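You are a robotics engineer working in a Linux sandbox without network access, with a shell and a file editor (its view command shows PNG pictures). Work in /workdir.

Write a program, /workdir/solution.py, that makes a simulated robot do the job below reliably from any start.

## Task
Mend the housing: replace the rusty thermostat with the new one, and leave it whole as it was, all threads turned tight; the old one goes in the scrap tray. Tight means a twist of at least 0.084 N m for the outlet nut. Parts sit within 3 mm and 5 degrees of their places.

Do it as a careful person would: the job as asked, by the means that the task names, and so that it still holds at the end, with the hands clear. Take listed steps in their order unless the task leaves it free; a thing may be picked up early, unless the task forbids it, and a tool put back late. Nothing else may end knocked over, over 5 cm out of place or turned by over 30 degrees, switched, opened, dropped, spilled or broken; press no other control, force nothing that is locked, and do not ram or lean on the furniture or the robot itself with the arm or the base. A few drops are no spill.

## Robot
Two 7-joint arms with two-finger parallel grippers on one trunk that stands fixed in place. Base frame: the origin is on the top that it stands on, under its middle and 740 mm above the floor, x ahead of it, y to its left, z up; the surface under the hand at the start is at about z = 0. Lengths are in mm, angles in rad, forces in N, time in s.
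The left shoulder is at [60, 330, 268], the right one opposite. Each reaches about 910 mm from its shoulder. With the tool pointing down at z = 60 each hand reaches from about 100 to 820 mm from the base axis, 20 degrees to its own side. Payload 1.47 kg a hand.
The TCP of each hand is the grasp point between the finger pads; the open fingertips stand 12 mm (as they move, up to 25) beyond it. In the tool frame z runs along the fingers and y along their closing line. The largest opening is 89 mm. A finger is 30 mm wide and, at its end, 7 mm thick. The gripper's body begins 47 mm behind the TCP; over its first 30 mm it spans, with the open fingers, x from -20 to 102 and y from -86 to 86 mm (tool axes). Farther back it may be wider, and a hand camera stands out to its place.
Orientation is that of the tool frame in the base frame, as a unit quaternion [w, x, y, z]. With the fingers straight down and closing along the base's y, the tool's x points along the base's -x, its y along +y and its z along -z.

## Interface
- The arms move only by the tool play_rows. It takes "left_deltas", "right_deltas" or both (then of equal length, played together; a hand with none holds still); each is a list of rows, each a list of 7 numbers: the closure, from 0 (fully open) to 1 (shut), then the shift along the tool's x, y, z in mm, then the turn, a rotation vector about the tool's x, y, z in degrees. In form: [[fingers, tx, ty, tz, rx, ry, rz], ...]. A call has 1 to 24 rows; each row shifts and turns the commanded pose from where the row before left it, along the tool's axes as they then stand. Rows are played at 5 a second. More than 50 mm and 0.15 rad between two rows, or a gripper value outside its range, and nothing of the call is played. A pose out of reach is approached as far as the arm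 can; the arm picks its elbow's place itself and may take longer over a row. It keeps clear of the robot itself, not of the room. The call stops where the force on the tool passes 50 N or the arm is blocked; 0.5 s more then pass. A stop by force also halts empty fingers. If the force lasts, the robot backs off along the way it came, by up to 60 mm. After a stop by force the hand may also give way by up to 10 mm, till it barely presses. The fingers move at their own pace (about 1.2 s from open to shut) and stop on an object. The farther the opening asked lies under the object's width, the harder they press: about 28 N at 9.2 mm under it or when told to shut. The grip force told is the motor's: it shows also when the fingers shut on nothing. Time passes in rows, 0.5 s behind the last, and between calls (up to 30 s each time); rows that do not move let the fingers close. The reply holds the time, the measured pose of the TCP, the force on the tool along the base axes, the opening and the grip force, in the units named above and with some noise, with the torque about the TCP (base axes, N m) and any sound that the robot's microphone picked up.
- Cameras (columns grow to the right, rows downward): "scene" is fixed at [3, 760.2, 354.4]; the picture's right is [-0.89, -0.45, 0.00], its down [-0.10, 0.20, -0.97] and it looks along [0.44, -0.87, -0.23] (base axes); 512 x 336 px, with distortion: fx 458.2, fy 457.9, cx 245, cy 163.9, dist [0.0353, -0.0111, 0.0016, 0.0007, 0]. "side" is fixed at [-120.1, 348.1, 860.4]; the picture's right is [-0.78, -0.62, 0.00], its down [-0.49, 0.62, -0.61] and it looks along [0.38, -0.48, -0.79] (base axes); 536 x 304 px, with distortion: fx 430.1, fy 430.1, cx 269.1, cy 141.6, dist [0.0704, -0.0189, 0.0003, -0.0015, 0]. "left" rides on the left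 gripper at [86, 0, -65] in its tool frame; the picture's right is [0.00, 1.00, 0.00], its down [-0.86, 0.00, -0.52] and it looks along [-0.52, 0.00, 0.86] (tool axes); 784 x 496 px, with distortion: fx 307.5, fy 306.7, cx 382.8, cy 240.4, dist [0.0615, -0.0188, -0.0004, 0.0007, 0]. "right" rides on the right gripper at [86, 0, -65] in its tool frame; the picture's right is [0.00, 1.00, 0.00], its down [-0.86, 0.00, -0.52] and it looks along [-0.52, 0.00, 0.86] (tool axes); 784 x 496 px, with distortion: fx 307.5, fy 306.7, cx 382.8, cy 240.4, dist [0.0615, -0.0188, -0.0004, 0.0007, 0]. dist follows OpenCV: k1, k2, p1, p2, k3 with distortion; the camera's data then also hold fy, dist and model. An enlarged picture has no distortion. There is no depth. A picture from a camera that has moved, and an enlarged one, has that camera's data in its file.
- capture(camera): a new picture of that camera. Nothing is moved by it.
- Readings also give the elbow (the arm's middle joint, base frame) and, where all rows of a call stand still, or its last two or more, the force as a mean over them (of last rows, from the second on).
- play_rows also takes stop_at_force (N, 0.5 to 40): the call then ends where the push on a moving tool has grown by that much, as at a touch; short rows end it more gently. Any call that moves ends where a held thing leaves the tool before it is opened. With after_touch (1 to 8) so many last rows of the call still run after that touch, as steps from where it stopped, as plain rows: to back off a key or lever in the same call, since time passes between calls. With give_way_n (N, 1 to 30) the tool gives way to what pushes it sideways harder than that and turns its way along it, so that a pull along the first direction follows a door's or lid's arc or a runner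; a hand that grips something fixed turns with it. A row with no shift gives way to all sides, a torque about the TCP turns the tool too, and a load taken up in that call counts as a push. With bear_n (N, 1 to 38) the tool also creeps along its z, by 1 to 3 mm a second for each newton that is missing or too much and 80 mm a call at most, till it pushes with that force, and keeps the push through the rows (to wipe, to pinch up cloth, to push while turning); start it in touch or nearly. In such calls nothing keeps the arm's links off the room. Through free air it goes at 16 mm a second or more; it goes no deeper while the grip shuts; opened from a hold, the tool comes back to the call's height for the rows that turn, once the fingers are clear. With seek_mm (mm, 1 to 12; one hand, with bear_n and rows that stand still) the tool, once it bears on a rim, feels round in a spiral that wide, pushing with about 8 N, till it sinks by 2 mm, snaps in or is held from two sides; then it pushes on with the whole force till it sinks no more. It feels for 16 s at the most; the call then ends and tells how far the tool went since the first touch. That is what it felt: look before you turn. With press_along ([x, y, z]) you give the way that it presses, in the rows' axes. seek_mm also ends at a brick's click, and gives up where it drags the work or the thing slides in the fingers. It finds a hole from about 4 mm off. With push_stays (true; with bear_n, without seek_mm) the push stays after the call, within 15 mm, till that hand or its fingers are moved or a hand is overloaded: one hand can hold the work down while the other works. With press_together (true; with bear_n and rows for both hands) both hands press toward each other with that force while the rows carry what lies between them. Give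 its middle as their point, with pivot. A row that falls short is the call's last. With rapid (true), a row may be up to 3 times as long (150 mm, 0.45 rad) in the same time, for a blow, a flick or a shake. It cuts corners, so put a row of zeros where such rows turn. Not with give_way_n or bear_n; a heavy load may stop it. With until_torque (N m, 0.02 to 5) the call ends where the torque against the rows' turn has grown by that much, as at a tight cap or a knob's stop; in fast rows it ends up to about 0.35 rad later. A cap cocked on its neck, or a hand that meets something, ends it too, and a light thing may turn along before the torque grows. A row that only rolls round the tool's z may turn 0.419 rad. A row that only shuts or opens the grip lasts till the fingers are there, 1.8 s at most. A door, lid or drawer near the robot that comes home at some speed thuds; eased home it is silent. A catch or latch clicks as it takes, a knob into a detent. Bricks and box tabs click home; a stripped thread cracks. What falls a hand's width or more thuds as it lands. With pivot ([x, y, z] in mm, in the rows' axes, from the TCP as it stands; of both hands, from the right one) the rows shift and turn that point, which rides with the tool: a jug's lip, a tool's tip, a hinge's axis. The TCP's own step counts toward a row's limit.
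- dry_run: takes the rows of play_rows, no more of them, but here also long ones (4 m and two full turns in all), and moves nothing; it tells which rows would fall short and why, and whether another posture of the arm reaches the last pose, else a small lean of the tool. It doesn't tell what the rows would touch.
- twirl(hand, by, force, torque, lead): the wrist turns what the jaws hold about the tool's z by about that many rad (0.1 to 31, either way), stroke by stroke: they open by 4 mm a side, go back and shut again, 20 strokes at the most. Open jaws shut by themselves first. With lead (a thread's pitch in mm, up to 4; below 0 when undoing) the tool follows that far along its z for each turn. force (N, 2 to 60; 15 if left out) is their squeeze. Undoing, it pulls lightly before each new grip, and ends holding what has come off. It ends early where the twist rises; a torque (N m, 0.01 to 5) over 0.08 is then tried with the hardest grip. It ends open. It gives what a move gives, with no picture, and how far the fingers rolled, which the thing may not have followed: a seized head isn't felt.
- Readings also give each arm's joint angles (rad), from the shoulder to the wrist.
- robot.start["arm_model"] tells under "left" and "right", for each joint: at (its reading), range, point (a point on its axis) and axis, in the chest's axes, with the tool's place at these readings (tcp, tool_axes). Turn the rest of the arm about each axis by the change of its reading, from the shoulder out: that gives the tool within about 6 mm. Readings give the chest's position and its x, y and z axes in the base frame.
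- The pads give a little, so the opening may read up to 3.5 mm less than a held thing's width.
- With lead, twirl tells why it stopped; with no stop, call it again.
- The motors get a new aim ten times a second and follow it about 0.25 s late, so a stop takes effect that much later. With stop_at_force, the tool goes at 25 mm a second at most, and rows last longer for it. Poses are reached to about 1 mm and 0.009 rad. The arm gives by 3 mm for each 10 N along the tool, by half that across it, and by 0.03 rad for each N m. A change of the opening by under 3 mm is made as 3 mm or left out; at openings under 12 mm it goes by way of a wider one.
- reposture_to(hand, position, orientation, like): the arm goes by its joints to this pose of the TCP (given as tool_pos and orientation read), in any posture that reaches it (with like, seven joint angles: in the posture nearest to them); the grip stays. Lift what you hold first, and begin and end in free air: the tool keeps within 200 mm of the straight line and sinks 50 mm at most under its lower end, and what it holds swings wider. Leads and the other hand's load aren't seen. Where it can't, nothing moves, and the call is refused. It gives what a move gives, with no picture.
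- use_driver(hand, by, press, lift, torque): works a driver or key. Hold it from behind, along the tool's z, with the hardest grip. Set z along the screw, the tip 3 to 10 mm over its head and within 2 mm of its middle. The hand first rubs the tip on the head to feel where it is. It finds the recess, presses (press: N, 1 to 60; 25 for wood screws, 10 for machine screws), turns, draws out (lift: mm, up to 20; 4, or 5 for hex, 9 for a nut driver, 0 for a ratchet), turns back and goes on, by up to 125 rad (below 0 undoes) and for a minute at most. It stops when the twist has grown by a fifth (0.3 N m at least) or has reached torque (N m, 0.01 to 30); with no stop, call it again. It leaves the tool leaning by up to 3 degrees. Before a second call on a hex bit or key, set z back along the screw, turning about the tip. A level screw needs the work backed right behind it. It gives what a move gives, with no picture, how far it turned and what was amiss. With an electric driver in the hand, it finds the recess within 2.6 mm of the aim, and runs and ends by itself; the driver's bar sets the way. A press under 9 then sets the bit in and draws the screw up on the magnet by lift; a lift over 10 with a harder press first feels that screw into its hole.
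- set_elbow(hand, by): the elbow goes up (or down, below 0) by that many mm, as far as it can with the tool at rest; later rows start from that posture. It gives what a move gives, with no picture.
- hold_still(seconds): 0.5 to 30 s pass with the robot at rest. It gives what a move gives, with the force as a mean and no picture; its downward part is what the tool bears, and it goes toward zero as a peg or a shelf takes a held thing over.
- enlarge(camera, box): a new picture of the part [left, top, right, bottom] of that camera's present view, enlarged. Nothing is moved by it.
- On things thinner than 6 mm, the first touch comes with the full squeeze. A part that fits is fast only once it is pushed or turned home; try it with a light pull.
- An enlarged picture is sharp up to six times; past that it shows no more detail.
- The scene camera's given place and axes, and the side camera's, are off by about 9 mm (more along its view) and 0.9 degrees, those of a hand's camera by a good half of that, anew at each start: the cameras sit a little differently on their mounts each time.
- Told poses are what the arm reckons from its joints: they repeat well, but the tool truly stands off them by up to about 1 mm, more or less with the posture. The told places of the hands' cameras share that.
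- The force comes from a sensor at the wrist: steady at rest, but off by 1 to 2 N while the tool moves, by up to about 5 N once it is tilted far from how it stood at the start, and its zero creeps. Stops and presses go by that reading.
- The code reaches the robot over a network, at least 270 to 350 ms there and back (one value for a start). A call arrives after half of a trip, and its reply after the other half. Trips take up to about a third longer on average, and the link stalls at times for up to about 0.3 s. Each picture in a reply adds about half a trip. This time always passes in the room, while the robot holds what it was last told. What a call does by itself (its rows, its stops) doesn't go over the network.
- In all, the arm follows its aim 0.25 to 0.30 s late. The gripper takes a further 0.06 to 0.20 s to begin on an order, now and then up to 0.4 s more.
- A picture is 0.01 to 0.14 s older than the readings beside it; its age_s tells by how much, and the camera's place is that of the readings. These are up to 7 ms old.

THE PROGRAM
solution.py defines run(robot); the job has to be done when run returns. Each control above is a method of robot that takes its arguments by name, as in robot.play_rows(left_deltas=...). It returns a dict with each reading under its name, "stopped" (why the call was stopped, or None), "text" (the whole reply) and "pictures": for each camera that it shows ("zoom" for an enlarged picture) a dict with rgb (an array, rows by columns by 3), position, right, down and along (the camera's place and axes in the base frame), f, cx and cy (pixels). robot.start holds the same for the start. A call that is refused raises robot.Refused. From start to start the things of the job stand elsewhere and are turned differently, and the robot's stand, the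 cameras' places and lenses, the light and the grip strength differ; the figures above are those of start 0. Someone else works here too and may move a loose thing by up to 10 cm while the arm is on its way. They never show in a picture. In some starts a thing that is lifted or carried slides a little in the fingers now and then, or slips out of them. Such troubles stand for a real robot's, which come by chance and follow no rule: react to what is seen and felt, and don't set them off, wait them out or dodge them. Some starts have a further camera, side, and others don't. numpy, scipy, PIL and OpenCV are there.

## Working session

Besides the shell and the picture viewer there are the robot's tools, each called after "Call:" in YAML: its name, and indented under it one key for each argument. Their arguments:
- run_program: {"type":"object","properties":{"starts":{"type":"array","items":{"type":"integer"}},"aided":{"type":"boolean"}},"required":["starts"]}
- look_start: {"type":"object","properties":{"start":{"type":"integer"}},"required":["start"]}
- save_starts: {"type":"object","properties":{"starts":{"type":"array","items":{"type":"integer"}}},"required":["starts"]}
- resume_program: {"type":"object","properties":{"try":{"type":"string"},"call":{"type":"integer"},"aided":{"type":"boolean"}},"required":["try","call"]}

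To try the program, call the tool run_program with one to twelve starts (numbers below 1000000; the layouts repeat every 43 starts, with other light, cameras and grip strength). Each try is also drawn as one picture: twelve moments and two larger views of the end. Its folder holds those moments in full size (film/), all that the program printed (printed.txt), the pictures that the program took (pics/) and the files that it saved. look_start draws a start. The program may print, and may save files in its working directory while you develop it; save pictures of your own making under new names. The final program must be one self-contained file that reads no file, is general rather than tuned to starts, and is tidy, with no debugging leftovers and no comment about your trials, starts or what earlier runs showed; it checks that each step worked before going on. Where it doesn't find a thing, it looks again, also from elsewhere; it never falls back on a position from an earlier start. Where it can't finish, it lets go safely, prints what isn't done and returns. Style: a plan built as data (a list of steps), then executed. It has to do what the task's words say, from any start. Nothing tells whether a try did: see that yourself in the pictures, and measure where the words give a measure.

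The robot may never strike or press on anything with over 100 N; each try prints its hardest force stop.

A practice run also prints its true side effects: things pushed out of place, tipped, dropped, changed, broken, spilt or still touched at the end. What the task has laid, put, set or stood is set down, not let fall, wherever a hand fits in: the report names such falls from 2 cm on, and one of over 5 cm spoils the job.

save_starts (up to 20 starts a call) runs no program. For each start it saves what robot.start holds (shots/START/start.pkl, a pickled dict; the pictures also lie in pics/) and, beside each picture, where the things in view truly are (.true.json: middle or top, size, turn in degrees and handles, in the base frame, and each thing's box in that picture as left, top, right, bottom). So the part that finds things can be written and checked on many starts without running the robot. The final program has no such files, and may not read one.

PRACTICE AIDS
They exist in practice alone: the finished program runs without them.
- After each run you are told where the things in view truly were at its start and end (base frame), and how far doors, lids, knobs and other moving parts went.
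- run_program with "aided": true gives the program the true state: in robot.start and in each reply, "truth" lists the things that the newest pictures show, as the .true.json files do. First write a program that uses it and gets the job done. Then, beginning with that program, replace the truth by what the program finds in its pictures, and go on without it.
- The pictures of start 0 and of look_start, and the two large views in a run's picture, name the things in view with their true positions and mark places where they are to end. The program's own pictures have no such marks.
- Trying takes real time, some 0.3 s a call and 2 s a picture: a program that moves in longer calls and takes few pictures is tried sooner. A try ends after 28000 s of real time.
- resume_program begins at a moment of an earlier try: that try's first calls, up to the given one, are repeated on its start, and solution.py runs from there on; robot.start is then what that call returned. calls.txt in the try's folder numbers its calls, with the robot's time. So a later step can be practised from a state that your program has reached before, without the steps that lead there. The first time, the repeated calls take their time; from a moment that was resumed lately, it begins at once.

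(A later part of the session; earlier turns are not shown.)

View /tmp/o.png

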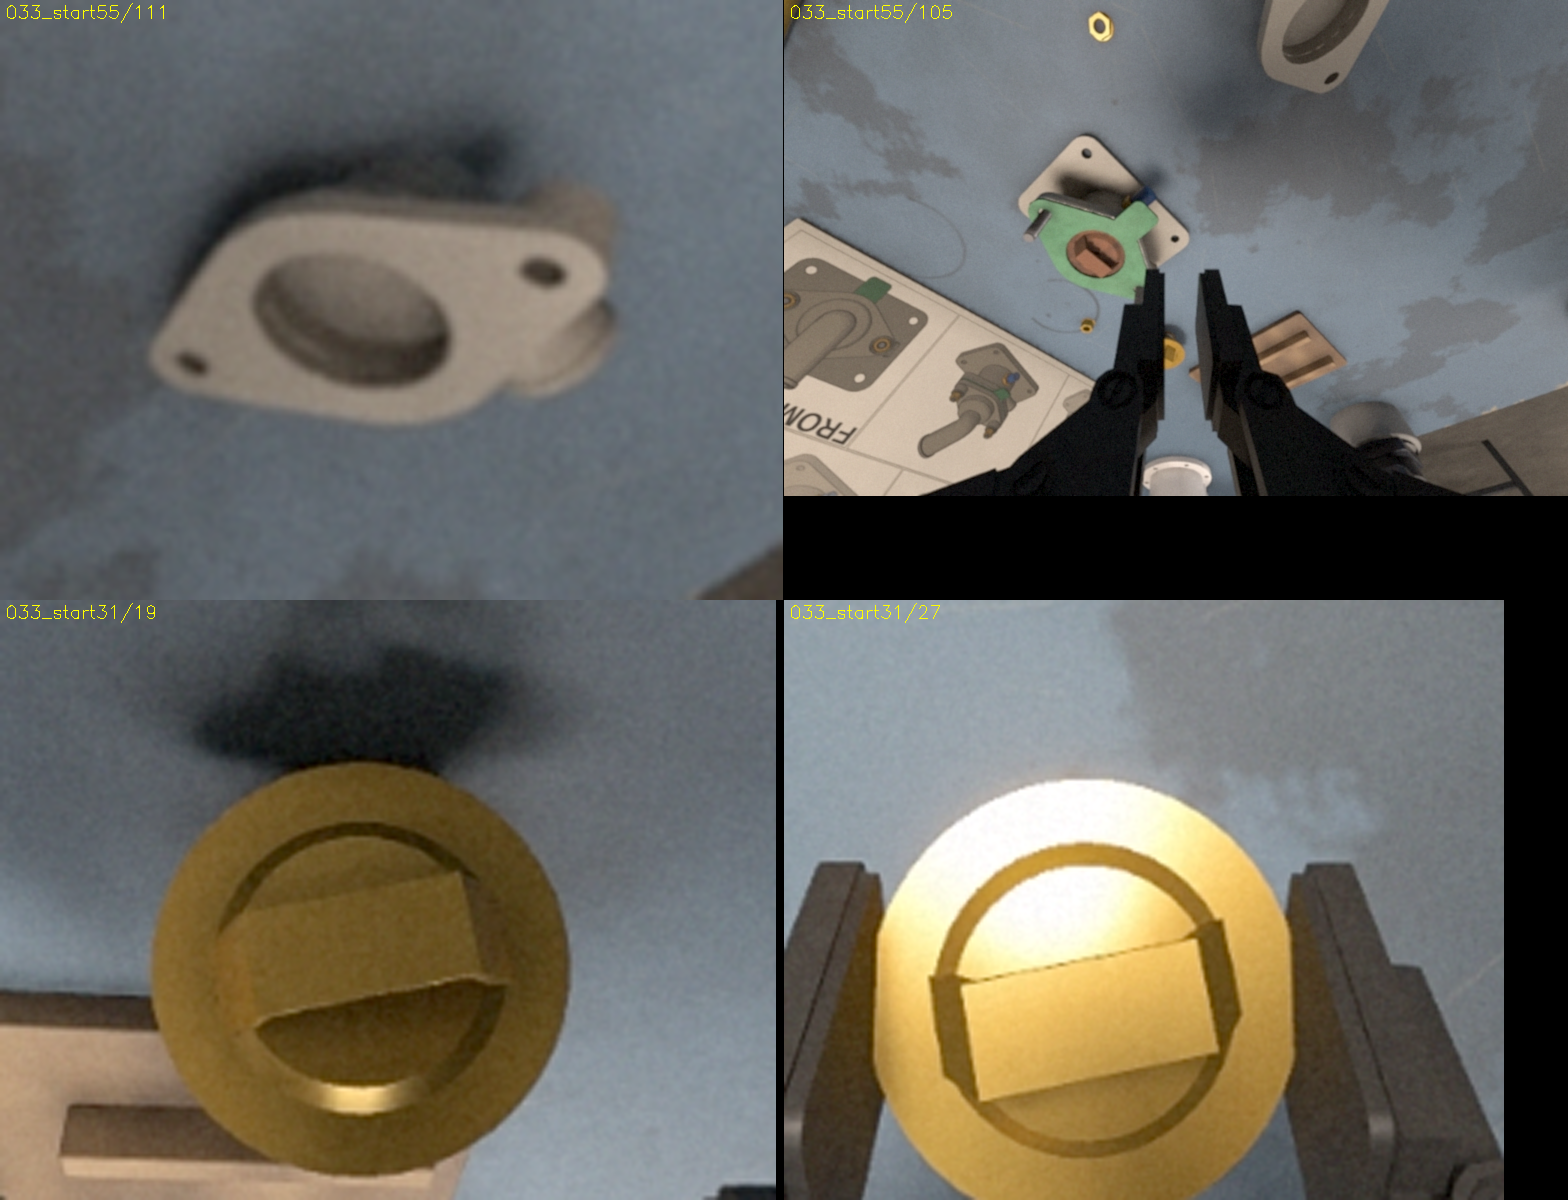

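```bash
cd /workdir; ls; wc -l src/*; cat mk.sh; cat src/00_head.py src/10_solids.py
```

```text
D.json
D2.json
__pycache__
dims.py
dv.py
e1.py
e2.py
ed.py
eng.py
exp1.py
exph.py
lc.sh
lg.sh
lib0.py
lib1.py
mk.sh
mont.py
pics
runs
shots
solution.py
src
src_033
start0
summ.py
t1.py
t10.py
t11.py
t12.py
t13.py
t14.py
t15.py
t2.py
t20.py
t21.py
t22.py
t3.py
t4.py
t5.py
t6.py
t7.py
t8.py
t9.py
tm.py
tools.py
tr.py
x1.py
x2.py
x3.py
   99 src/00_head.py
  200 src/10_solids.py
  217 src/20_view.py
  154 src/25_parts.py
  251 src/30_arm.py
  774 src/40_job.py
  102 src/90_debug.py
 1797 total
# usage: sh mk.sh [final | 'python lines']
cat src/00_head.py src/10_solids.py src/20_view.py src/25_parts.py src/30_arm.py src/40_job.py > eng.py
if [ "$1" = final ]; then cp eng.py solution.py; else cat eng.py src/90_debug.py > solution.py; printf '%s\n' "$1" >> solution.py; fi
python3 -c "import solution"
"""Replace the rusty thermostat of the housing with the new one.

One arm does the job with its hand camera. Parts are found by their colours and
then measured by fitting the edges of simple solid models to the pictures.
Lengths are in mm, angles in degrees, and a pose is a 4 x 4 matrix.
"""
import dataclasses
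import functools
import itertools
import math

import cv2
import numpy as np
from scipy.optimize import least_squares
from scipy.spatial.transform import Rotation


# ---------------------------------------------------------------- poses

DOWN = np.array([0.0, 0.0, -1.0])


def pose_of(position=(0, 0, 0), turn=(0, 0, 0)):
    """The pose with this position and rotation vector."""
    pose = np.eye(4)
    pose[:3, :3] = Rotation.from_rotvec(turn, degrees=True).as_matrix()
    pose[:3, 3] = position
    return pose


def upright(x, y, z, yaw=0.0):
    return pose_of((x, y, z), (0, 0, yaw))


def pointing_down(position, yaw, pitch=0.0):
    """A tool pose; at yaw 0 the camera is on the -x side, and pitch leans the fingers to it."""
    return upright(*position, yaw) @ pose_of(turn=(0, 180 + pitch, 0))


def shifted(pose, dx=0.0, dy=0.0, dz=0.0):
    return pose_of((dx, dy, dz)) @ pose


def nudged(pose, step):
    """The pose shifted by step[:3] and turned about its own origin by step[3:], in base axes."""
    moved = pose_of(turn=step[3:6]) @ pose
    moved[:3, 3] = pose[:3, 3] + step[:3]
    return moved


def inverse(pose):
    return np.linalg.inv(pose)


def apply(pose, points):
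    return np.asarray(points, float) @ pose[:3, :3].T + pose[:3, 3]


def turn_of(pose):
    return Rotation.from_matrix(pose[:3, :3]).as_rotvec(degrees=True)


def yaw_of(pose):
    return math.degrees(math.atan2(-pose[0, 1], pose[1, 1]))


def tilt_of(pose):
    return math.degrees(math.acos(np.clip(pose[2, 2], -1, 1)))


def lean_of(tool):
    """How far a tool points away from straight down."""
    return 180 - tilt_of(tool)


def swing(start, end):
    """The rotation vector of the shortest turn from one direction to another."""
    axis = np.cross(start, end)
    angle = math.degrees(math.atan2(length(axis), np.dot(start, end)))
    return angle * (unit(axis) if length(axis) > 1e-9 else unit(np.cross(start, (0, 1, 0.01))))


def wrap(angle, period=360.0):
    return (angle + period / 2) % period - period / 2


def length(vector):
    return float(np.linalg.norm(vector))


def unit(vectors):
    return vectors / (np.linalg.norm(vectors, axis=-1, keepdims=True) + 1e-12)


def apart(a, b):
    """The level distance between two poses."""
    return length(a[:2, 3] - b[:2, 3])


# ---------------------------------------------------------------- models of the parts

FULL_OPENING = 88.8
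STUD = 49.0
STUD_TOP = 98.5


def ring(z, *circles, sides=40):
    """The outline at height z that is drawn tight round circles (x, y, radius)."""
    angles = (np.arange(sides) + 0.5) * 2 * math.pi / sides
    ways = np.c_[np.cos(angles), np.sin(angles)]
    circles = np.array(circles, float)
    outer = circles[np.argmax(ways @ circles[:, :2].T + circles[:, 2], axis=1)]
    radii = outer[:, 2:] / math.cos(math.pi / sides)
    return np.c_[outer[:, :2] + radii * ways, np.full(sides, float(z))]


def oblong(z, x0, x1, y0, y1, radius=0.0):
    corners = [(x, y, radius) for x in (x0 + radius, x1 - radius) for y in (y0 + radius, y1 - radius)]
    if radius:
        return ring(z, *corners, sides=24)
    return np.array([(x1, y1, z), (x0, y1, z), (x0, y0, z), (x1, y0, z)], float)


def edge_points(starts, ends, faces_a, faces_b, sharp):
    """Rows of point, direction, the two faces' normals and sharpness, about 2 mm apart."""
    counts = np.maximum(1, np.round(np.linalg.norm(ends - starts, axis=1) / 2.03)).astype(int)
    index = np.repeat(np.arange(len(starts)), counts)
    share = np.concatenate([(np.arange(n) + 0.5) / n for n in counts])[:, None]
    way = (ends - starts)[index]
    sharp = np.broadcast_to(sharp, len(starts))
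    return np.c_[starts[index] + share * way, unit(way), faces_a[index], faces_b[index], sharp[index]]


class Model:
    """Convex solids that hide one another, their edges, and patches of colour."""

    def __init__(self, solids=(), edges=None, patches=()):
        self.solids = list(solids)
        self.edges = np.zeros((0, 13)) if edges is None else edges
        self.patches = list(patches)

    def __add__(self, other):
        return Model(self.solids + other.solids, np.r_[self.edges, other.edges], self.patches + other.patches)

    def at(self, pose):
        turn, edges = pose[:3, :3], self.edges.copy()
        edges[:, :12] = (edges[:, :12].reshape(-1, 3) @ turn.T).reshape(-1, 12)
        edges[:, :3] += pose[:3, 3]
        back = inverse(pose)
        return Model([planes @ back for planes in self.solids], edges,
                     [(colour, apply(pose, points)) for colour, points in self.patches])

    def blind(self):
        """The same solids as a mere screen."""
        return Model(self.solids)

    def hides(self, points, eye):
        hidden = np.zeros(len(points), bool)
        for planes in self.solids:
            height = points @ planes[:, :3].T + planes[:, 3] + 0.1
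            rate = (eye - points) @ planes[:, :3].T + 1e-9
            crossing = -height / rate
            enters = np.where(rate < 0, crossing, 0).max(axis=1)
            leaves = np.where(rate > 0, crossing, 1).min(axis=1)
            hidden |= np.maximum(enters, 0) < np.minimum(leaves, 1)
        return hidden

    def bottom(self, pose):
        """The height of its lowest point at a pose."""
        return (self.edges[:, :3] @ pose[2, :3]).min() + pose[2, 3]

    def gap(self, points):
        """About how far the nearest of the points is from the solids; below 0 inside."""
        return min((points @ planes[:, :3].T + planes[:, 3]).max(axis=1).min() for planes in self.solids)

    def outline(self, eye):
        """The edge rows that are seen from a place."""
        sight = unit(eye - self.edges[:, :3])
        a = (self.edges[:, 6:9] * sight).sum(axis=1) > 0
        b = (self.edges[:, 9:12] * sight).sum(axis=1) > 0
        sharp = self.edges[:, 12]
        edges = self.edges[((a != b) & (sharp >= 0)) | (a & b & (sharp > 0))]
        return edges[~self.hides(edges[:, :3], eye)]


def solid(low, high, rims=(0, 1)):
    """The body between two rings; a rim shows always (1), as an outline only (0) or never (-1)."""
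    after = lambda rows: np.roll(rows, -1, axis=0)
    sides = unit(np.cross(after(high) - low, high - after(low)))
    caps = [sign * unit(np.cross(r - r.mean(axis=0), after(r) - r).sum(axis=0))
            for sign, r in ((-1, low), (1, high))]
    normals = np.r_[sides, caps]
    planes = np.c_[normals, -(normals @ np.r_[low, high].T).max(axis=1)]
    edges = [edge_points(r, after(r), sides, np.tile(cap, (len(r), 1)), rim)
             for r, cap, rim in zip((low, high), caps, rims)]
    corner = (sides * after(sides)).sum(axis=1) < 0.7
    edges.append(edge_points(after(low), after(high), sides, after(sides), corner))
    return Model([planes], np.concatenate(edges))


def prism(outline, top, rims=(0, 1)):
    return solid(outline, np.c_[outline[:, :2], np.full(len(outline), float(top))], rims)


def hole(outline, facing=-DOWN):
    """A line on a level face."""
    normals = np.tile(facing, (len(outline), 1))
    return Model(edges=edge_points(outline, np.roll(outline, -1, axis=0), normals, normals, 1))


def patch(colour, *points):
    return Model(patches=[(colour, np.concatenate([np.atleast_2d(p) for p in points]).astype(float))])


def total(models):
    return sum(models, Model())


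def dots(z, radius, x=0.0, y=0.0, count=8):
    return ring(z, (x, y, radius), sides=count)


def flange(z):
    return ring(z, (0, 0, 35.9), (-STUD, 0, 11.9), (STUD, 0, 11.9), sides=64)


def stud_model():
    shank = prism(dots(62, 3.8, count=16), 97, (0, 0))
    return shank + solid(dots(97, 3.8, count=16), dots(STUD_TOP, 3, count=16), (-1, 1))


def housing_model():
    """Origin on the table between the studs, x along them, y away from the blue sensor."""
    corners = [(x, y) for x in (-1, 1) for y in (-1, 1)]
    return (prism(oblong(0, -70, 70, -50, 50, 14.5), 11, (-1, 1))
            + total(hole(dots(11, 4.25, 56 * x, 36 * y, 16)) for x, y in corners)
            + prism(dots(11, 32.8, count=40), 50, (-1, -1))
            + prism(flange(50), 62) + hole(dots(62, 27.5, count=40))
            + total(stud_model().at(upright(x, 0, 0)) for x in (-STUD, STUD))
            + prism(dots(30, 7.2, count=20), 57.3).at(pose_of((0, 0, 28), (90, 0, 0)))
            + patch("metal", [(a * x, b * y, 11) for x, y in corners for a, b in ((64, 22), (42, 44))])
            + patch("table", [(a * x, b * y, 0) for x, y in corners for a, b in ((88, 30), (82, 60), (45, 68))]))


def gasket_model():
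    return (prism(flange(0), 3) + hole(dots(3, 22.5, count=32))
            + prism(oblong(0, -12, 12, -60, -20, 5.4), 3, (-1, 1))
            + patch("green", oblong(3, -7, 7, -55, -43)))


def gasket_alone():
    return (patch("green", dots(3, 29)) + total(patch("green", [(x * 38, 0, 3), (x * 56, 0, 3)]) for x in (-1, 1))
            + patch("table", dots(0, 14, count=4)) + patch("table", [(0, 44, 0), (0, 54, 0), (-23, -48, 0), (23, -48, 0)]))


def outlet_model():
    section = lambda radius: dots(0, radius, count=32)
    bend = [pose_of((0, 15, 34), (-angle, 0, 0)) @ pose_of((0, -15, 0)) for angle in np.linspace(0, 81.8, 6)]
    path = [pose_of((0, 0, 30.5))] + bend + [bend[-1] @ pose_of((0, 0, 47.7))]
    boss = prism(dots(8, 10.4, count=28), 19.3) + hole(dots(19.3, 4.6, count=20)) + hole(dots(0, 4.6, count=20), DOWN)
    return (prism(flange(0), 8) + hole(dots(0, 23.5, count=32), DOWN)
            + total(boss.at(upright(x, 0, 0)) for x in (-STUD, STUD))
            + prism(dots(8, 28.2, count=40), 18.3, (0, 0))
            + solid(dots(18.3, 28.2, count=40), dots(30.5, 15.8, count=40), (-1, -1))
            + total(solid(apply(a, section(15.8)), apply(b, section(15.8)), (-1, -1))
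                    for a, b in zip(path, path[1:]))
            + prism(section(16.9), 5, (0, 0)).at(path[-1])
            + patch("metal", [(x, y, 50 + y / 7) for x in (-8, 8) for y in (10, 25, 40, 55)])
            + patch("metal", [(x * a, y, z) for x in (-1, 1)
                              for a, y, z in ((55, 0, 15), (34, 8, 8), (34, -8, 8), (20, -15, 15))]))


def outlet_alone():
    return patch("table", [(x * a, y, 8) for x in (-1, 1) for a, y in ((72, 0), (48, -38), (18, -52), (48, 40))])


def nut_model():
    return (prism(dots(0, 8.3, count=24), 0.8, (-1, 1)) + prism(dots(0.8, 6.5, count=6), 10.3)
            + hole(dots(10.3, 4.1, count=16)) + hole(dots(0, 4.1, count=16), DOWN))


def thermostat_model():
    return (prism(dots(24.3, 27, count=60), 26.5)
            + prism(dots(0, 14.3, count=32), 2, (0, 0)) + prism(dots(2, 14, count=16), 24.3).blind()
            + solid(dots(26.5, 18.6, count=40), dots(30.5, 16, count=40), (1, 1))
            + solid(oblong(26.5, -19, 19, -6, 6), oblong(42.2, -13, 13, -6, 6), (-1, 1)))


def tray_model():
    return (solid(oblong(0, -73, 73, -73, 73, 11), oblong(27, -75, 75, -75, 75, 11))
            + patch("brass", oblong(15, -60, 60, -60, 60), dots(15, 55))
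            + patch("table", oblong(15, -92, 92, -50, 50), oblong(15, -50, 50, -92, 92)))


def blob(colour, z, inner, outer):
    """Patches for a lump of one colour that stands alone on the table."""
    return patch(colour, dots(z, inner), dots(z, inner / 2, count=4)) + patch("table", dots(z, outer, count=12))
```

```bash
cd /workdir; cat src/20_view.py src/25_parts.py
```

```text
# ---------------------------------------------------------------- pictures

def colour_classes(rgb):
    """For each kind of surface, which pixels have its colour; the table's blue sets the balance."""
    red, green, blue = np.log(cv2.GaussianBlur(rgb, (0, 0), 0.8) + 6).transpose(2, 0, 1)
    warm, leafy, light = red - blue, green - (red + blue) / 2, (red + green + blue) / 3
    lit = light[::4, ::4] > np.percentile(light[::4, ::4], 45)
    bluest = lit & (warm[::4, ::4] <= np.percentile(warm[::4, ::4][lit], 35))
    warm, leafy, light = (a - np.median(a[::4, ::4][bluest]) for a in (warm, leafy, light))
    brass = ((warm > 0.8) & (leafy > 0.1)) | ((warm > 0.5) & (leafy > 0.06) & (light > 0.55))
    glare = rgb.max(axis=2) > 238
    rust = (warm > 0.65) & (leafy < 0.08) & ~brass
    return {"table": (warm < 0.31) & (np.abs(leafy) < 0.12) & (light > -1.4) & (light < 0.55),
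            "metal": ((warm > 0.3) & (warm < 0.65) & (np.abs(leafy) < 0.1)) | glare,
            "green": (warm < 0.6) & (leafy > 0.15),
            "brass": brass | glare,
            "rust": rust,
            "low": brass | rust}


class View:
    """A picture with its camera's pose and the things that stand in its way."""

    def __init__(self, picture, pose, screen, tool=None):
        self.pose, self.screen, self.tool = pose, screen, tool
        self.focal = np.array([picture["f"], picture.get("fy", picture["f"])])
        self.centre = np.array([picture["cx"], picture["cy"]])
        self.dist = np.array(picture.get("dist", np.zeros(5)), float)
        self.rgb = np.asarray(picture["rgb"])
        self.size = np.array(self.rgb.shape[1::-1])
        smooth = cv2.GaussianBlur(self.rgb.astype(np.float32), (0, 0), 0.6)
        self.tone = np.log(smooth + 25)
        self.colours = colour_classes(smooth)

    @property
    def eye(self):
        return self.pose[:3, 3]

    def project(self, points, pose=None):
        """Pixel places; points outside the field of view go far off the picture."""
        pose = self.pose if pose is None else pose
        local = (points - pose[:3, 3]) @ pose[:3, :3]
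        depth = np.maximum(local[:, 2], 1e-3)
        x, y = local[:, 0] / depth, local[:, 1] / depth
        k1, k2, p1, p2, _ = self.dist
        r = np.minimum(x * x + y * y, 3.0)
        gain = 1 + k1 * r + k2 * r * r
        x, y = np.clip(x, -9, 9), np.clip(y, -9, 9)
        bent = np.c_[x * gain + 2 * p1 * x * y + p2 * (r + 2 * x * x),
                     y * gain + 2 * p2 * x * y + p1 * (r + 2 * y * y)]
        return bent * self.focal + self.centre

    def inside(self, pixels, margin=2):
        return ((pixels > margin) & (pixels < self.size - 1 - margin)).all(axis=1)

    def has(self, colour, points, unseen=0.0):
        """1 where a point's pixel has the colour and 0 where not."""
        pixels = self.project(points)
        shown = self.inside(pixels)
        columns, rows = np.round(pixels[shown]).astype(int).T
        found = np.full(len(points), unseen, np.float32)
        fits = self.colours[colour.removeprefix("not ")][rows, columns] != colour.startswith("not ")
        found[shown] = np.where(self.covered[rows, columns], unseen, fits)
        return found

    def covered(self):
        """The pixels that the hand and its load take up."""
        columns, rows = np.meshgrid(*(np.arange(4, n, 8) for n in self.size))
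        pixels = np.c_[columns.ravel(), rows.ravel()].astype(float)
        flat = cv2.undistortPoints(((pixels - self.centre) / self.focal)[:, None], np.eye(3), self.dist)[:, 0]
        far = apply(self.pose, np.c_[flat, np.ones(len(flat))] * 1000)
        mask = self.screen.hides(far, self.eye).reshape(rows.shape).astype(np.uint8)
        return cv2.resize(mask, tuple(self.size), interpolation=cv2.INTER_NEAREST) > 0

    def contrast(self, pixels, normals, reach):
        """How strongly the colour changes across each line, every half pixel within reach."""
        offsets = np.arange(-reach - 0.5, reach + 0.6, 0.5)
        across = pixels[:, None] + offsets[:, None] * normals[:, None]
        along = (normals[:, ::-1] * (1, -1))[:, None]
        tone = sum(cv2.remap(self.tone, (across + k * along).astype(np.float32), None, cv2.INTER_LINEAR,
                             borderMode=cv2.BORDER_REPLICATE) for k in (-1, 0, 1)) / 3
        change = tone[:, 2:] - tone[:, :-2]
        grey = change.mean(axis=2)
        return np.sqrt(grey ** 2 + 3 * ((change - grey[..., None]) ** 2).sum(axis=2))


class Lines:
    """The edges of a model that a view should show, and the contrast found across them."""

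    def __init__(self, view, model, pose, reach, screen):
        edges = model.outline(apply(inverse(pose), view.eye))
        points, ways = apply(pose, edges[:, :3]), edges[:, 3:6] @ pose[:3, :3].T
        pixels = view.project(points)
        along = view.project(points + 0.1 * ways) - pixels
        shown = view.inside(pixels, 4) & (np.linalg.norm(along, axis=1) > 0.02)
        shown[shown] = ~(view.screen + screen).hides(points[shown], view.eye)
        self.view, self.reach, self.origin = view, reach, pose[:3, 3]
        self.points, self.pixels = points[shown], pixels[shown]
        self.normals = unit(along[shown])[:, ::-1] * (1, -1)
        self.contrast = (view.contrast(self.pixels, self.normals, reach) if shown.any()
                         else np.zeros((0, int(4 * reach + 1))))

    def slopes(self):
        """Pixels across each line for a shift by 1 mm and a turn by 1 degree about each axis."""
        moves = [*np.eye(3), *(np.cross(axis, self.points - self.origin) * math.pi / 180 for axis in np.eye(3))]
        return np.stack([((self.view.project(self.points + 0.1 * move) - self.pixels) * self.normals).sum(axis=1)
                         for move in moves], axis=1) * 10

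    def matches(self):
        """For each line, the offset of the likeliest edge in the picture and how clear it is."""
        c = self.contrast
        offsets = np.arange(1, c.shape[1] - 1) * 0.5 - self.reach
        before, middle, after = c[:, :-2], c[:, 1:-1], c[:, 2:]
        peaks = np.where((middle >= before) & (middle > after), middle, 0)
        best = np.argmax(np.sqrt(peaks) * np.exp(-(offsets / self.reach) ** 2), axis=1)
        pick = lambda table: table[np.arange(len(best)), best]
        bend = np.minimum(pick(before) - 2 * pick(middle) + pick(after), -1e-6)
        fine = np.clip(0.25 * (pick(before) - pick(after)) / bend, -0.25, 0.25)
        return offsets[best] + fine, np.clip((pick(peaks) - 0.02) / 0.06, 0, 1)


def robust_step(slopes, offsets, clarity, spread, drift):
    """The least-squares step that brings lines onto their edges, held by a prior."""
    step = np.zeros(slopes.shape[1])
    for scale in (2.0, 1.2, 0.8, 0.6):
        weights = clarity / (1 + ((offsets - slopes @ step) / scale) ** 2) ** 2
        prior = 1 / np.maximum(spread, 1e-4) ** 2
        step = np.linalg.solve(slopes.T @ (slopes * weights[:, None]) + np.diag(prior),
                               slopes.T @ (weights * offsets) - prior * drift)
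    return step


def best_step(lines, spread):
    """The step within the spread that lays the lines on the most contrast."""
    slopes = np.concatenate([l.slopes() for l in lines])
    contrast = np.minimum(np.concatenate([l.contrast for l in lines]), 0.12).astype(np.float32)
    reach, rows = lines[0].reach, np.arange(len(slopes))[:, None]
    random, step = np.random.default_rng(0), np.zeros(6)
    for share in (1.0, 0.5, 0.25, 0.12):
        blur = cv2.GaussianBlur(contrast, (31, 1), 0.5 + 0.5 * share * reach)
        blur[:, [0, -1]] = contrast.mean()
        trials = np.r_[[step], step + share * spread * random.normal(size=(500, 6))]
        columns = np.clip(np.round(2 * (slopes @ trials.T + reach)), 0, 4 * reach).astype(int)
        step = trials[np.argmax(blur[rows, columns].sum(axis=0))]
    return step


def fit(model, pose, views, spread, screen=Model(), reaches=(14, 6, 3, 2, 2)):
    """Refine a pose on the model's edges. Returns it and the share of the edges that were found.

    spread tells how far off the pose may be: mm along and degrees about the base axes."""
    spread, drift, support = np.array(spread, float), np.zeros(6), 0.0
    for reach in reaches:
        lines = [Lines(view, model, pose, reach, screen) for view in views]
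        if sum(len(l.points) for l in lines) < 15:
            return pose, 0.0
        if reach > 4:
            step = best_step(lines, spread * reach / reaches[0])
        else:
            slopes = np.concatenate([l.slopes() for l in lines])
            offsets, clarity = np.concatenate([l.matches() for l in lines], axis=1)
            step = robust_step(slopes, offsets, clarity, spread, drift)
            support = float(np.mean(clarity * np.clip(1.6 - np.abs(offsets - slopes @ step), 0, 1)))
        pose, drift = nudged(pose, step), drift + step
    return pose, support


def likely_places(views, model, around, radius, yaws, heights, cell, count=3):
    """The upright poses near a place at which the pictures best show the model's colours."""
    margin = int(max(np.abs(points[:, :2]).max() for _, points in model.patches) * 1.5 / cell) + 1
    side = 2 * int(radius / cell) + 1
    steps = (np.arange(side + 2 * margin) - side // 2 - margin) * cell
    xs, ys = np.meshgrid(around[0] + steps, around[1] + steps, indexing="ij")

    @functools.cache
    def layer(colour, z):
        points = np.c_[xs.ravel(), ys.ravel(), np.full(xs.size, z)]
        found = math.prod(view.has(colour, points, unseen=0.3 ** (1 / len(views))) for view in views)
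        return cv2.GaussianBlur(found.reshape(xs.shape), (0, 0), 0.6)

    def agreement(colour, points):
        cells = np.round(points[:, :2] / cell).astype(int) + margin
        return sum(layer(colour, 6.0 * round(z / 6))[i:i + side, j:j + side]
                   for (i, j), z in zip(cells, points[:, 2])) / len(points)

    best, choice = np.zeros((side, side)), np.zeros((side, side, 2))
    for height, yaw in itertools.product(heights, yaws):
        pose = upright(0, 0, height, yaw)
        score = math.prod(0.1 + agreement(colour, apply(pose, points)) for colour, points in model.patches)
        score *= 0.9 if height else 1
        choice[score > best] = height, yaw
        best = np.maximum(best, score)
    places = []
    for _ in range(count):
        i, j = np.unravel_index(np.argmax(best), best.shape)
        if best[i, j] < 0.55 ** len(model.patches):
            break
        places.append(upright(xs[i + margin, 0], ys[0, j + margin], *choice[i, j]))
        best[max(0, i - 5):i + 6, max(0, j - 5):j + 6] = 0
    return places


def fingertip(opening):
    """How far the fingers reach beyond the TCP."""
    return 25 - max(0.0, opening - 30) ** 2 / 300


@functools.lru_cache
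def fingers(opening):
    """The room that the fingers take up, in tool axes."""
    tip, inner = fingertip(opening) + 1, opening / 2 - 0.5
    finger = (solid(oblong(-12, -17, 18, inner, inner + 19), oblong(tip, -16, 16, inner, inner + 9))
              + solid(oblong(-47, -20, 22, inner, inner + 52), oblong(-12, -17, 20, inner, inner + 21)))
    return (finger + finger.at(upright(0, 0, 0, 180))).blind()


# ---------------------------------------------------------------- the parts

@dataclasses.dataclass(frozen=True, eq=False)
class Grasp:
    tool: np.ndarray                # the tool's pose in the part's axes
    width: float                    # between the shut jaws
    opening: float                  # of the jaws on the way there
    hover: float = 45.0             # how far before it the fingers are still clear of the part


@dataclasses.dataclass(frozen=True, eq=False)
class Part:
    """A thing of the job. Its seat is a pose in the housing's axes."""
    name: str
    model: Model
    alone: Model = Model()          # colours that show only where it stands alone on the table
    period: float = 360.0           # it looks the same when turned by this much
    round: bool = False             # its colours don't tell how it is turned
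    radius: float = 70.0            # the room it takes on the table
    seat: np.ndarray = None
    entry: float = 0.0              # the height over its seat at which it first meets the housing
    grasp: Grasp = None
    # for a part that has fallen:
    downs: tuple = ()               # which of its directions may point down when it has come to rest
    pinches: tuple = ()             # where it can be had: middle, closing direction, width, depths on the pads
    sway: float = 0.0               # the tilt from which it rocks back when let go


def level_ways(count):
    return [(math.cos(angle), math.sin(angle), 0) for angle in np.arange(count) * math.pi / count]


def nut(name, x):
    return Part(name, nut_model(), blob("brass", 5, 5, 16), period=60, round=True, radius=25,
                seat=upright(x, 0, 85), entry=13.5, grasp=Grasp(pointing_down((0, 0, 26.5), 90), 13, 24, 25),
                downs=((1, 0, 0), (0, 0, 1)), sway=30,
                pinches=tuple(((0, 0, 5.3), way, 14, (4.5,)) for way in level_ways(6)))


def thermostat(name, colour):
    return Part(name, thermostat_model(), blob(colour, 24, 17, 40), period=180, round=True, radius=45,
                seat=upright(0, 0, 35), entry=3, grasp=Grasp(pointing_down((0, 0, 56.3), 0), 12, 30),
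                downs=(*((x, y, -0.49) for x, y, _ in level_ways(4)), (0, 0.6, 0.8), (0, 0, 1)), sway=6,
                pinches=(((0, 0, 37), (0, 1, 0), 12, (5.5,)),
                         *(((0, 0, 25.4), way, 54, (7, 12)) for way in level_ways(8))))


HOUSING = Part("housing", housing_model())
TRAY = Part("scrap tray", tray_model(), period=90)
NUTS = (nut("first nut", -STUD), nut("second nut", STUD))
RUSTY = thermostat("rusty thermostat", "rust")
NEW = thermostat("new thermostat", "brass")
OUTLET = Part("outlet", outlet_model(), outlet_alone(), seat=upright(0, 0, 65), entry=33.5,
              grasp=Grasp(pointing_down((0, 8, 61), 90), 32, 52), sway=30,
              downs=((0, 0.78, -0.62), *((x * side, y, z) for side in (-1, 1)
                                         for x, y, z in ((0.33, -0.8, 0.5), (0.58, -0.25, 0.77)))),
              pinches=(*(((0, y, 47 + y / 7), (x, -z / 7, z), 32, (9, 18)) for y in (20, 40)
                         for x, z, _ in level_ways(8)),
                       ((0, 0, 4), (0, 1, 0), 72, (8,)),
                       *(((side * STUD, 0, 12), (0, 1, 0), 24, (8,)) for side in (-1, 1))))
GASKET = Part("gasket", gasket_model(), gasket_alone(), radius=65, seat=upright(0, 0, 62), entry=36.5,
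              grasp=Grasp(pointing_down((0, -51, 22), -90), 24, 33),
              pinches=(((0, -51, 1.5), (1, 0, 0), 24, (2.8,)), ((0, 29, 1.5), (0, 1, 0), 19, (2.8,))))


def grounded(part, pose):
    """The pose raised or lowered until the part touches the table."""
    return shifted(pose, dz=-part.model.bottom(pose))


@functools.cache
def rests(part):
    """The poses in which a part can lie on the table, the upright one first."""
    middle = part.model.edges[:, :3].mean(axis=0)
    return [np.eye(4)] + [grounded(part, pose_of(turn=swing(down, DOWN)) @ pose_of(-middle)) for down in part.downs]


def lying(part, rest):
    """The part as a thing that stands in this rest on anything of another colour."""
    model = (part.model + part.alone).at(rest)
    patches = [entry for entry in model.patches if entry[0] != "table"]
    points = model.edges[::5, :3]
    around = ring(points[:, 2].mean(), *np.c_[points[:, :2], np.full(len(points), 4 + part.radius / 6)], sides=16)
    model = Model(model.solids, model.edges, patches) + patch("not " + patches[0][0], around)
    return dataclasses.replace(part, model=model, period=360 if 1 < tilt_of(rest) < 179 else part.period)


@functools.cache
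def grasps(part):
    """All the ways to pinch a part: from all round, with the middle or a corner of the pads."""
    found = []
    for middle, closing, width, depths in part.pinches:
        for sign, turn, x, depth in itertools.product((-1, 1), range(0, 360, 12), (-11, 0, 11), depths):
            pinch = pose_of(middle, swing((0, sign, 0), closing)) @ pose_of(turn=(0, turn, 0))
            tool = pinch @ pose_of((x, 0, depth - fingertip(width)))
            if fingers(width + 5).gap(apply(inverse(tool), part.model.edges[::2, :3])) > 0:
                found.append((Grasp(tool, width, min(width + 14, FULL_OPENING)), depth - abs(x) / 2))
    return found


def colour_share(view, model, pose):
    """How well the least fitting patch of a model shows its colour."""
    if not view.inside(view.project(pose[None, :3, 3]), 15)[0]:
        return 0.0
    return min(float(view.has(colour, apply(pose, points)).mean()) for colour, points in model.patches)


def recognise(views, part, model, around, radius, screen=Model(), slack=1.0, tilt=0.2, heights=(0,), taken=()):
    """The pose near a place where a part shows best, and how well (0 if nowhere).

    taken lists poses of things that look alike, each with the distance to keep from it."""
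    yaws = [0] if part.round else np.arange(0, part.period, 7.5)
    best = None, 0.0
    for place in likely_places(views, model, around, radius, yaws, heights, 2.5 if part.radius < 30 else 4):
        if any(apart(place, other) < near for other, near in taken):
            continue
        turns = np.arange(0, part.period, 20) if part.round else [0]
        spread = (3 + 2 * slack, 3 + 2 * slack, 2 * slack, tilt, tilt, 6)
        rough = [fit(model, place @ upright(0, 0, 0, turn), views, spread, screen, (14, 6, 3)) for turn in turns]
        pose, _ = max(rough, key=lambda result: result[1])
        pose, support = fit(model, pose, views, (1, 1, slack, tilt / 2, tilt / 2, 3), screen, (5, 3, 2, 2))
        score = support * min(1.0, max(colour_share(view, model, pose) for view in views) / 0.45)
        if score > best[1]:
            best = pose, score
    return best


class TableMap:
    """Where pictures have shown the bare table, and where at most something low stands on it."""
    CELL, CORNER, SHAPE = 5.0, np.array([-100.0, -600.0]), (220, 240)

    def __init__(self):
        self.cells = self.CORNER + self.CELL * np.moveaxis(np.indices(self.SHAPE), 0, -1)
        self.bare, self.low = np.zeros(self.SHAPE, bool), np.zeros(self.SHAPE, bool)

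    def add(self, view):
        points = np.c_[self.cells.reshape(-1, 2), np.zeros(self.bare.size)]
        near = np.linalg.norm(points - view.eye, axis=1) < 2 * view.eye[2]
        self.bare |= (near & (view.has("table", points) > 0)).reshape(self.SHAPE)
        self.low |= (near & (view.has("low", points) > 0)).reshape(self.SHAPE)

    def distance(self, place):
        return np.linalg.norm(self.cells - place[:2], axis=2)

    def room(self, free):
        """For each cell, the distance to the nearest one that isn't free; specks don't count."""
        free = cv2.morphologyEx(np.pad(free, 3).astype(np.uint8), cv2.MORPH_CLOSE, np.ones((3, 3), np.uint8))
        return self.CELL * cv2.distanceTransform(free, cv2.DIST_L2, 5)[3:-3, 3:-3]

    def at(self, table, places):
        index = np.clip(np.round((places - self.CORNER) / self.CELL).astype(int), 0, np.array(self.SHAPE) - 1)
        return table[index[..., 0], index[..., 1]]
```

```bash
cd /workdir; cat src/30_arm.py
```

```text
# ---------------------------------------------------------------- the arm

CAMERA = pose_of((86.2, 0, -64.0), (0, -31.13, 0)) @ upright(0, 0, 0, 90)
TRAVEL_HEIGHT = 205.0
FELT_HEIGHT = 160.0
EASY_ROLL = 135.0
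UPPER_ARM, FOREARM = 298.0, 351.0


def hand(opening):
    """Balls (x, y, z, radius) in tool axes that fill the camera, the fingers' links and the wrist."""
    link = 35 + opening / 2
    return np.array([(88, 0, -68, 25), (0, -link, -40, 20), (0, link, -40, 20), (0, 0, -100, 42), (0, 0, -190, 60)])


def lowest(tool, opening):
    """The height of the hand's lowest point."""
    tips = [(x, y * (opening / 2 + 7), fingertip(opening), 0) for x in (-15, 15) for y in (-1, 1)]
    balls = np.r_[tips, hand(opening)]
    return (apply(tool, balls[:, :3])[:, 2] - balls[:, 3]).min()


def backed(tool, distance):
    """The tool drawn back from a grasp, as nearly upward as the jaws allow."""
    closing = tool[:3, 1]
    return shifted(tool, *distance * unit(closing * (closing @ DOWN) - DOWN))


class Setback(Exception):
    """Something went otherwise than planned; the step may be tried again."""


class Balk(Setback):
    """The hand met something on its way to a pose."""

    def __init__(self, tool, message):
        super().__init__(message)
        self.tool = tool


class Arm:
    """One arm: it keeps the commanded pose, and how far the tool truly stands off it."""

    def __init__(self, robot, side):
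        self.robot, self.side = robot, side
        self.sign = 1 if side == "left" else -1
        self.readings = dict(robot.start)
        joint = robot.start["arm_model"][side]["point"][1]
        self.shoulder = np.add(robot.start["chest position"], np.array(joint) @ robot.start["chest axes"])
        self.command = self.told()
        self.error = np.zeros(6)
        self.opening = self.width
        self.mount = np.eye(4)

    def call(self, control, **arguments):
        try:
            reply = getattr(self.robot, control)(**arguments)
        except self.robot.Refused as refusal:
            raise Setback(f"{control} was refused: {refusal}") from refusal
        self.readings.update(reply)
        return reply

    def reading(self, name):
        return self.readings[f"{self.side}_{name}"]

    def told(self):
        w, x, y, z = self.reading("orientation")
        return pose_of(self.reading("tool_pos"), Rotation.from_quat([x, y, z, w]).as_rotvec(degrees=True))

    @property
    def width(self):
        return float(self.reading("gripper_width"))

    @property
    def pose(self):
        return nudged(self.command, self.error)

    def easy_yaw(self, position):
        """The tool's yaw at a place with the last joint in the middle of its range."""
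        x, y = np.subtract(position[:2], self.shoulder[:2])
        return math.degrees(math.atan2(y, x)) + 180

    def wrist(self, pose):
        """With the elbow up: where the wrist bends as seen from the shoulder, the forearm's
        direction, and the direction from the bend across to the tool's axis."""
        axis, top = pose[:3, 2], apply(pose, (0, 0, -247)) - self.shoulder
        forearm = unit(top * (1, 1, 0))
        for _ in range(3):
            across = unit(forearm - (forearm @ axis) * axis)
            bend = top - 76 * across
            span = length(bend)
            fold = math.acos(min(1, (span ** 2 + FOREARM ** 2 - UPPER_ARM ** 2) / (2 * FOREARM * span)))
            slope = math.asin(bend[2] / span) - fold - 0.22
            forearm = np.append(unit(bend[:2]) * math.cos(slope), math.sin(slope))
        return bend, forearm, across

    def roll(self, pose):
        """About how far the last joint is turned from its middle at a tool pose."""
        x, y, _ = self.wrist(pose)[2] @ pose[:3, :3]
        return math.degrees(math.atan2(y, x))

    def reaches(self, pose):
        bend = self.wrist(pose)[0]
        return length(bend) < 640 and length(bend[:2]) > 70

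    def flexed(self, pose):
        """How far the wrist is from being straight or bent backward, 1 at best."""
        bend, forearm, _ = self.wrist(pose)
        side = unit(np.cross(bend, DOWN))
        return pose[:3, 2] @ np.cross(side, forearm) + 0.6 * abs(pose[:3, 2] @ side)

    def row(self, shift=(0, 0, 0), turn=(0, 0, 0)):
        closure = float(np.clip(1 - self.opening / FULL_OPENING, 0, 1))
        return [closure] + [round(float(value), 1) for value in (*shift, *turn)]

    def path(self, goals, step, turn=8.2):
        """Poses from the commanded one through the goals that keep the last joint off its stops."""
        start, joint = self.command, self.sign * math.degrees(self.reading("joint angles")[6])
        for goal in goals:
            goal = nudged(goal, -self.error)
            way, lean = goal[:3, 3] - start[:3, 3], swing(start[:3, 2], goal[:3, 2])
            spin = turn_of(inverse(pose_of(turn=lean) @ start) @ goal)[2]
            change = -spin - wrap(self.easy_yaw(goal[:3, 3]) - self.easy_yaw(start[:3, 3]))
            joint += change + wrap(self.roll(goal) - self.roll(start) - change)
            spin, joint = spin + joint - wrap(joint), wrap(joint)
            count = math.ceil(max(length(way) / step, math.hypot(spin, length(lean)) / turn, 1))
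            for share in np.arange(1, count + 1) / count:
                yield nudged(start, [*way * share, *lean * share]) @ upright(0, 0, 0, spin * share)
            start = goal

    def rows_along(self, poses):
        rows, now = [], self.command
        for pose in poses:
            change = inverse(now) @ pose
            rows.append(self.row(change[:3, 3], turn_of(change)))
            now = now @ pose_of(rows[-1][1:4], rows[-1][4:])
        return rows

    def can(self, *goals):
        """Whether the arm can travel to these poses in turn."""
        way = [self.pose]
        for goal in goals:
            way += self.route(way[-1], goal, TRAVEL_HEIGHT) + [goal]
        if min(map(self.flexed, self.path(way[1:], 150, 20))) < 0.3:
            return False
        rows = self.rows_along(self.path(way[1:], 400, 60))[:24]
        try:
            return "every row is in reach" in self.robot.dry_run(**{self.side + "_deltas": rows})["text"]
        except self.robot.Refused:
            return False

    def play(self, rows, **options):
        """Play rows. Returns why they were stopped, or None."""
        for first in range(0, len(rows), 24):
            batch, before = rows[first:first + 24], self.told()
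            reply = self.call("play_rows", **{self.side + "_deltas": batch}, **options)
            end = functools.reduce(lambda pose, row: pose @ pose_of(row[1:4], row[4:]), batch, self.command)
            if reply["stopped"]:
                self.catch_up(before, end)
                return reply["stopped"]
            off = inverse(end) @ self.told()
            if length(off[:3, 3]) > 8 or length(turn_of(off)) > 6:
                self.command = self.told()
                raise Setback(f"the {self.side} arm fell short of its goal")
            self.command = end
        return None

    def catch_up(self, before, end):
        """Work out where the commanded pose was left by a call that stopped short of its end."""
        told, way = self.told(), unit(end[:3, 3] - self.command[:3, 3])
        guess = shifted(self.command, *way * (way @ (told[:3, 3] - before[:3, 3])))
        if length(turn_of(inverse(self.command) @ end)) > 3:
            guess = nudged(guess, [0, 0, 0, 0, 0, yaw_of(told) - yaw_of(guess)])
        astray = length(guess[:3, 3] - told[:3, 3]) > 3 or length(turn_of(inverse(guess) @ told)) > 2
        self.command = told if astray else guess

    def move(self, *goals, step=45.0):
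        """Go through free air."""
        stopped = self.play(self.rows_along(self.path(goals, step)))
        if stopped:
            raise Setback(f"the {self.side} arm was stopped: {stopped}")

    def raised(self, pose, height):
        """A pose raised to a height, or as far as the arm reaches."""
        poses = (shifted(pose, dz=dz) for dz in np.linspace(max(height - pose[2, 3], 0), 0, 16))
        return next(filter(self.reaches, poses), pose)

    def route(self, start, goal, height):
        """The poses on the way up from one pose and over to another."""
        way = [start, goal]
        if apart(*way) < 4 and length(turn_of(inverse(start) @ goal)) < 10:
            return []
        near, far = sorted(way, key=lambda pose: self.raised(pose, height)[2, 3], reverse=True)
        if self.raised(far, height)[2, 3] < height - 1:
            way.insert(1, shifted(far, *(near[:2, 3] - far[:2, 3]) / 2))
        return [self.raised(pose, height) for pose in way]

    def travel(self, goal, height=TRAVEL_HEIGHT, step=45.0):
        """Go up, over and down to a pose; near the table the last stretch is felt."""
        brink = self.raised(goal, min(FELT_HEIGHT, height, goal[2, 3] + 50))
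        self.move(*self.route(self.pose, goal, height), brink, step=step)
        self.raise_elbow()
        if brink[2, 3] > goal[2, 3] and self.feel(goal, 12, step=10):
            raise Balk(goal, f"the {self.side} hand met something on its way down")

    def feel(self, goal, force=4.0, step=4.0):
        """Go slowly to a pose. Returns whether something was met on the way."""
        return self.play(self.rows_along(self.path([goal], step)), stop_at_force=force) is not None

    def seek(self):
        """Feel round for the way on, with what is held bearing on a rim."""
        self.call("play_rows", **{self.side + "_deltas": [self.row()] * 2}, bear_n=6, seek_mm=3)
        self.command = self.told()

    def grip(self, opening):
        self.opening = opening
        self.play([self.row()])

    def wait(self, seconds):
        self.call("hold_still", seconds=seconds)

    def raise_elbow(self):
        """Bring the elbow back over the line from shoulder to wrist, and unwind the arm if need be."""
        x, y = unit(self.wrist(self.command)[0][:2])
        if lean_of(self.command) < 10 and abs(np.subtract(self.reading("elbow"), self.shoulder) @ (-y, x, 0)) > 45:
            self.call("set_elbow", hand=self.side, by=150)
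        if self.command[2, 3] > TRAVEL_HEIGHT - 5 and lean_of(self.command) < 10:
            self.unwind(self.command)

    def unwind(self, goal):
        """If a joint has run far from its usual place, go to an upright pose by the joints."""
        joints = self.reading("joint angles")
        if abs(joints[2]) < 1.4 and abs(joints[4]) < 1.9 and joints[5] > 0 and abs(joints[6]) < 3.03:
            return
        x, y, _ = goal[:3, 3] - self.shoulder
        like = [-self.sign * math.atan2(y, x), 0.2, 0, joints[3], 0, 1.0, self.sign * math.radians(self.roll(goal))]
        *turn, w = Rotation.from_matrix(goal[:3, :3]).as_quat().tolist()
        self.call("reposture_to", hand=self.side, position=goal[:3, 3].tolist(), orientation=[w, *turn], like=like)
        self.command = self.told()

    def look(self, free=True):
        """A picture of the hand camera. In free air its place also tells where the tool stands."""
        picture = self.call("capture", camera=self.side)["pictures"][self.side]
        axes = Rotation.from_matrix(np.c_[picture["right"], picture["down"], picture["along"]])
        told = pose_of(picture["position"], axes.as_rotvec(degrees=True))
        tool = told @ inverse(CAMERA)
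        if free:
            self.error = np.r_[tool[:3, 3] - self.command[:3, 3], turn_of(tool @ inverse(self.command))]
        return View(picture, told @ self.mount, fingers(self.width).at(tool), tool)
```

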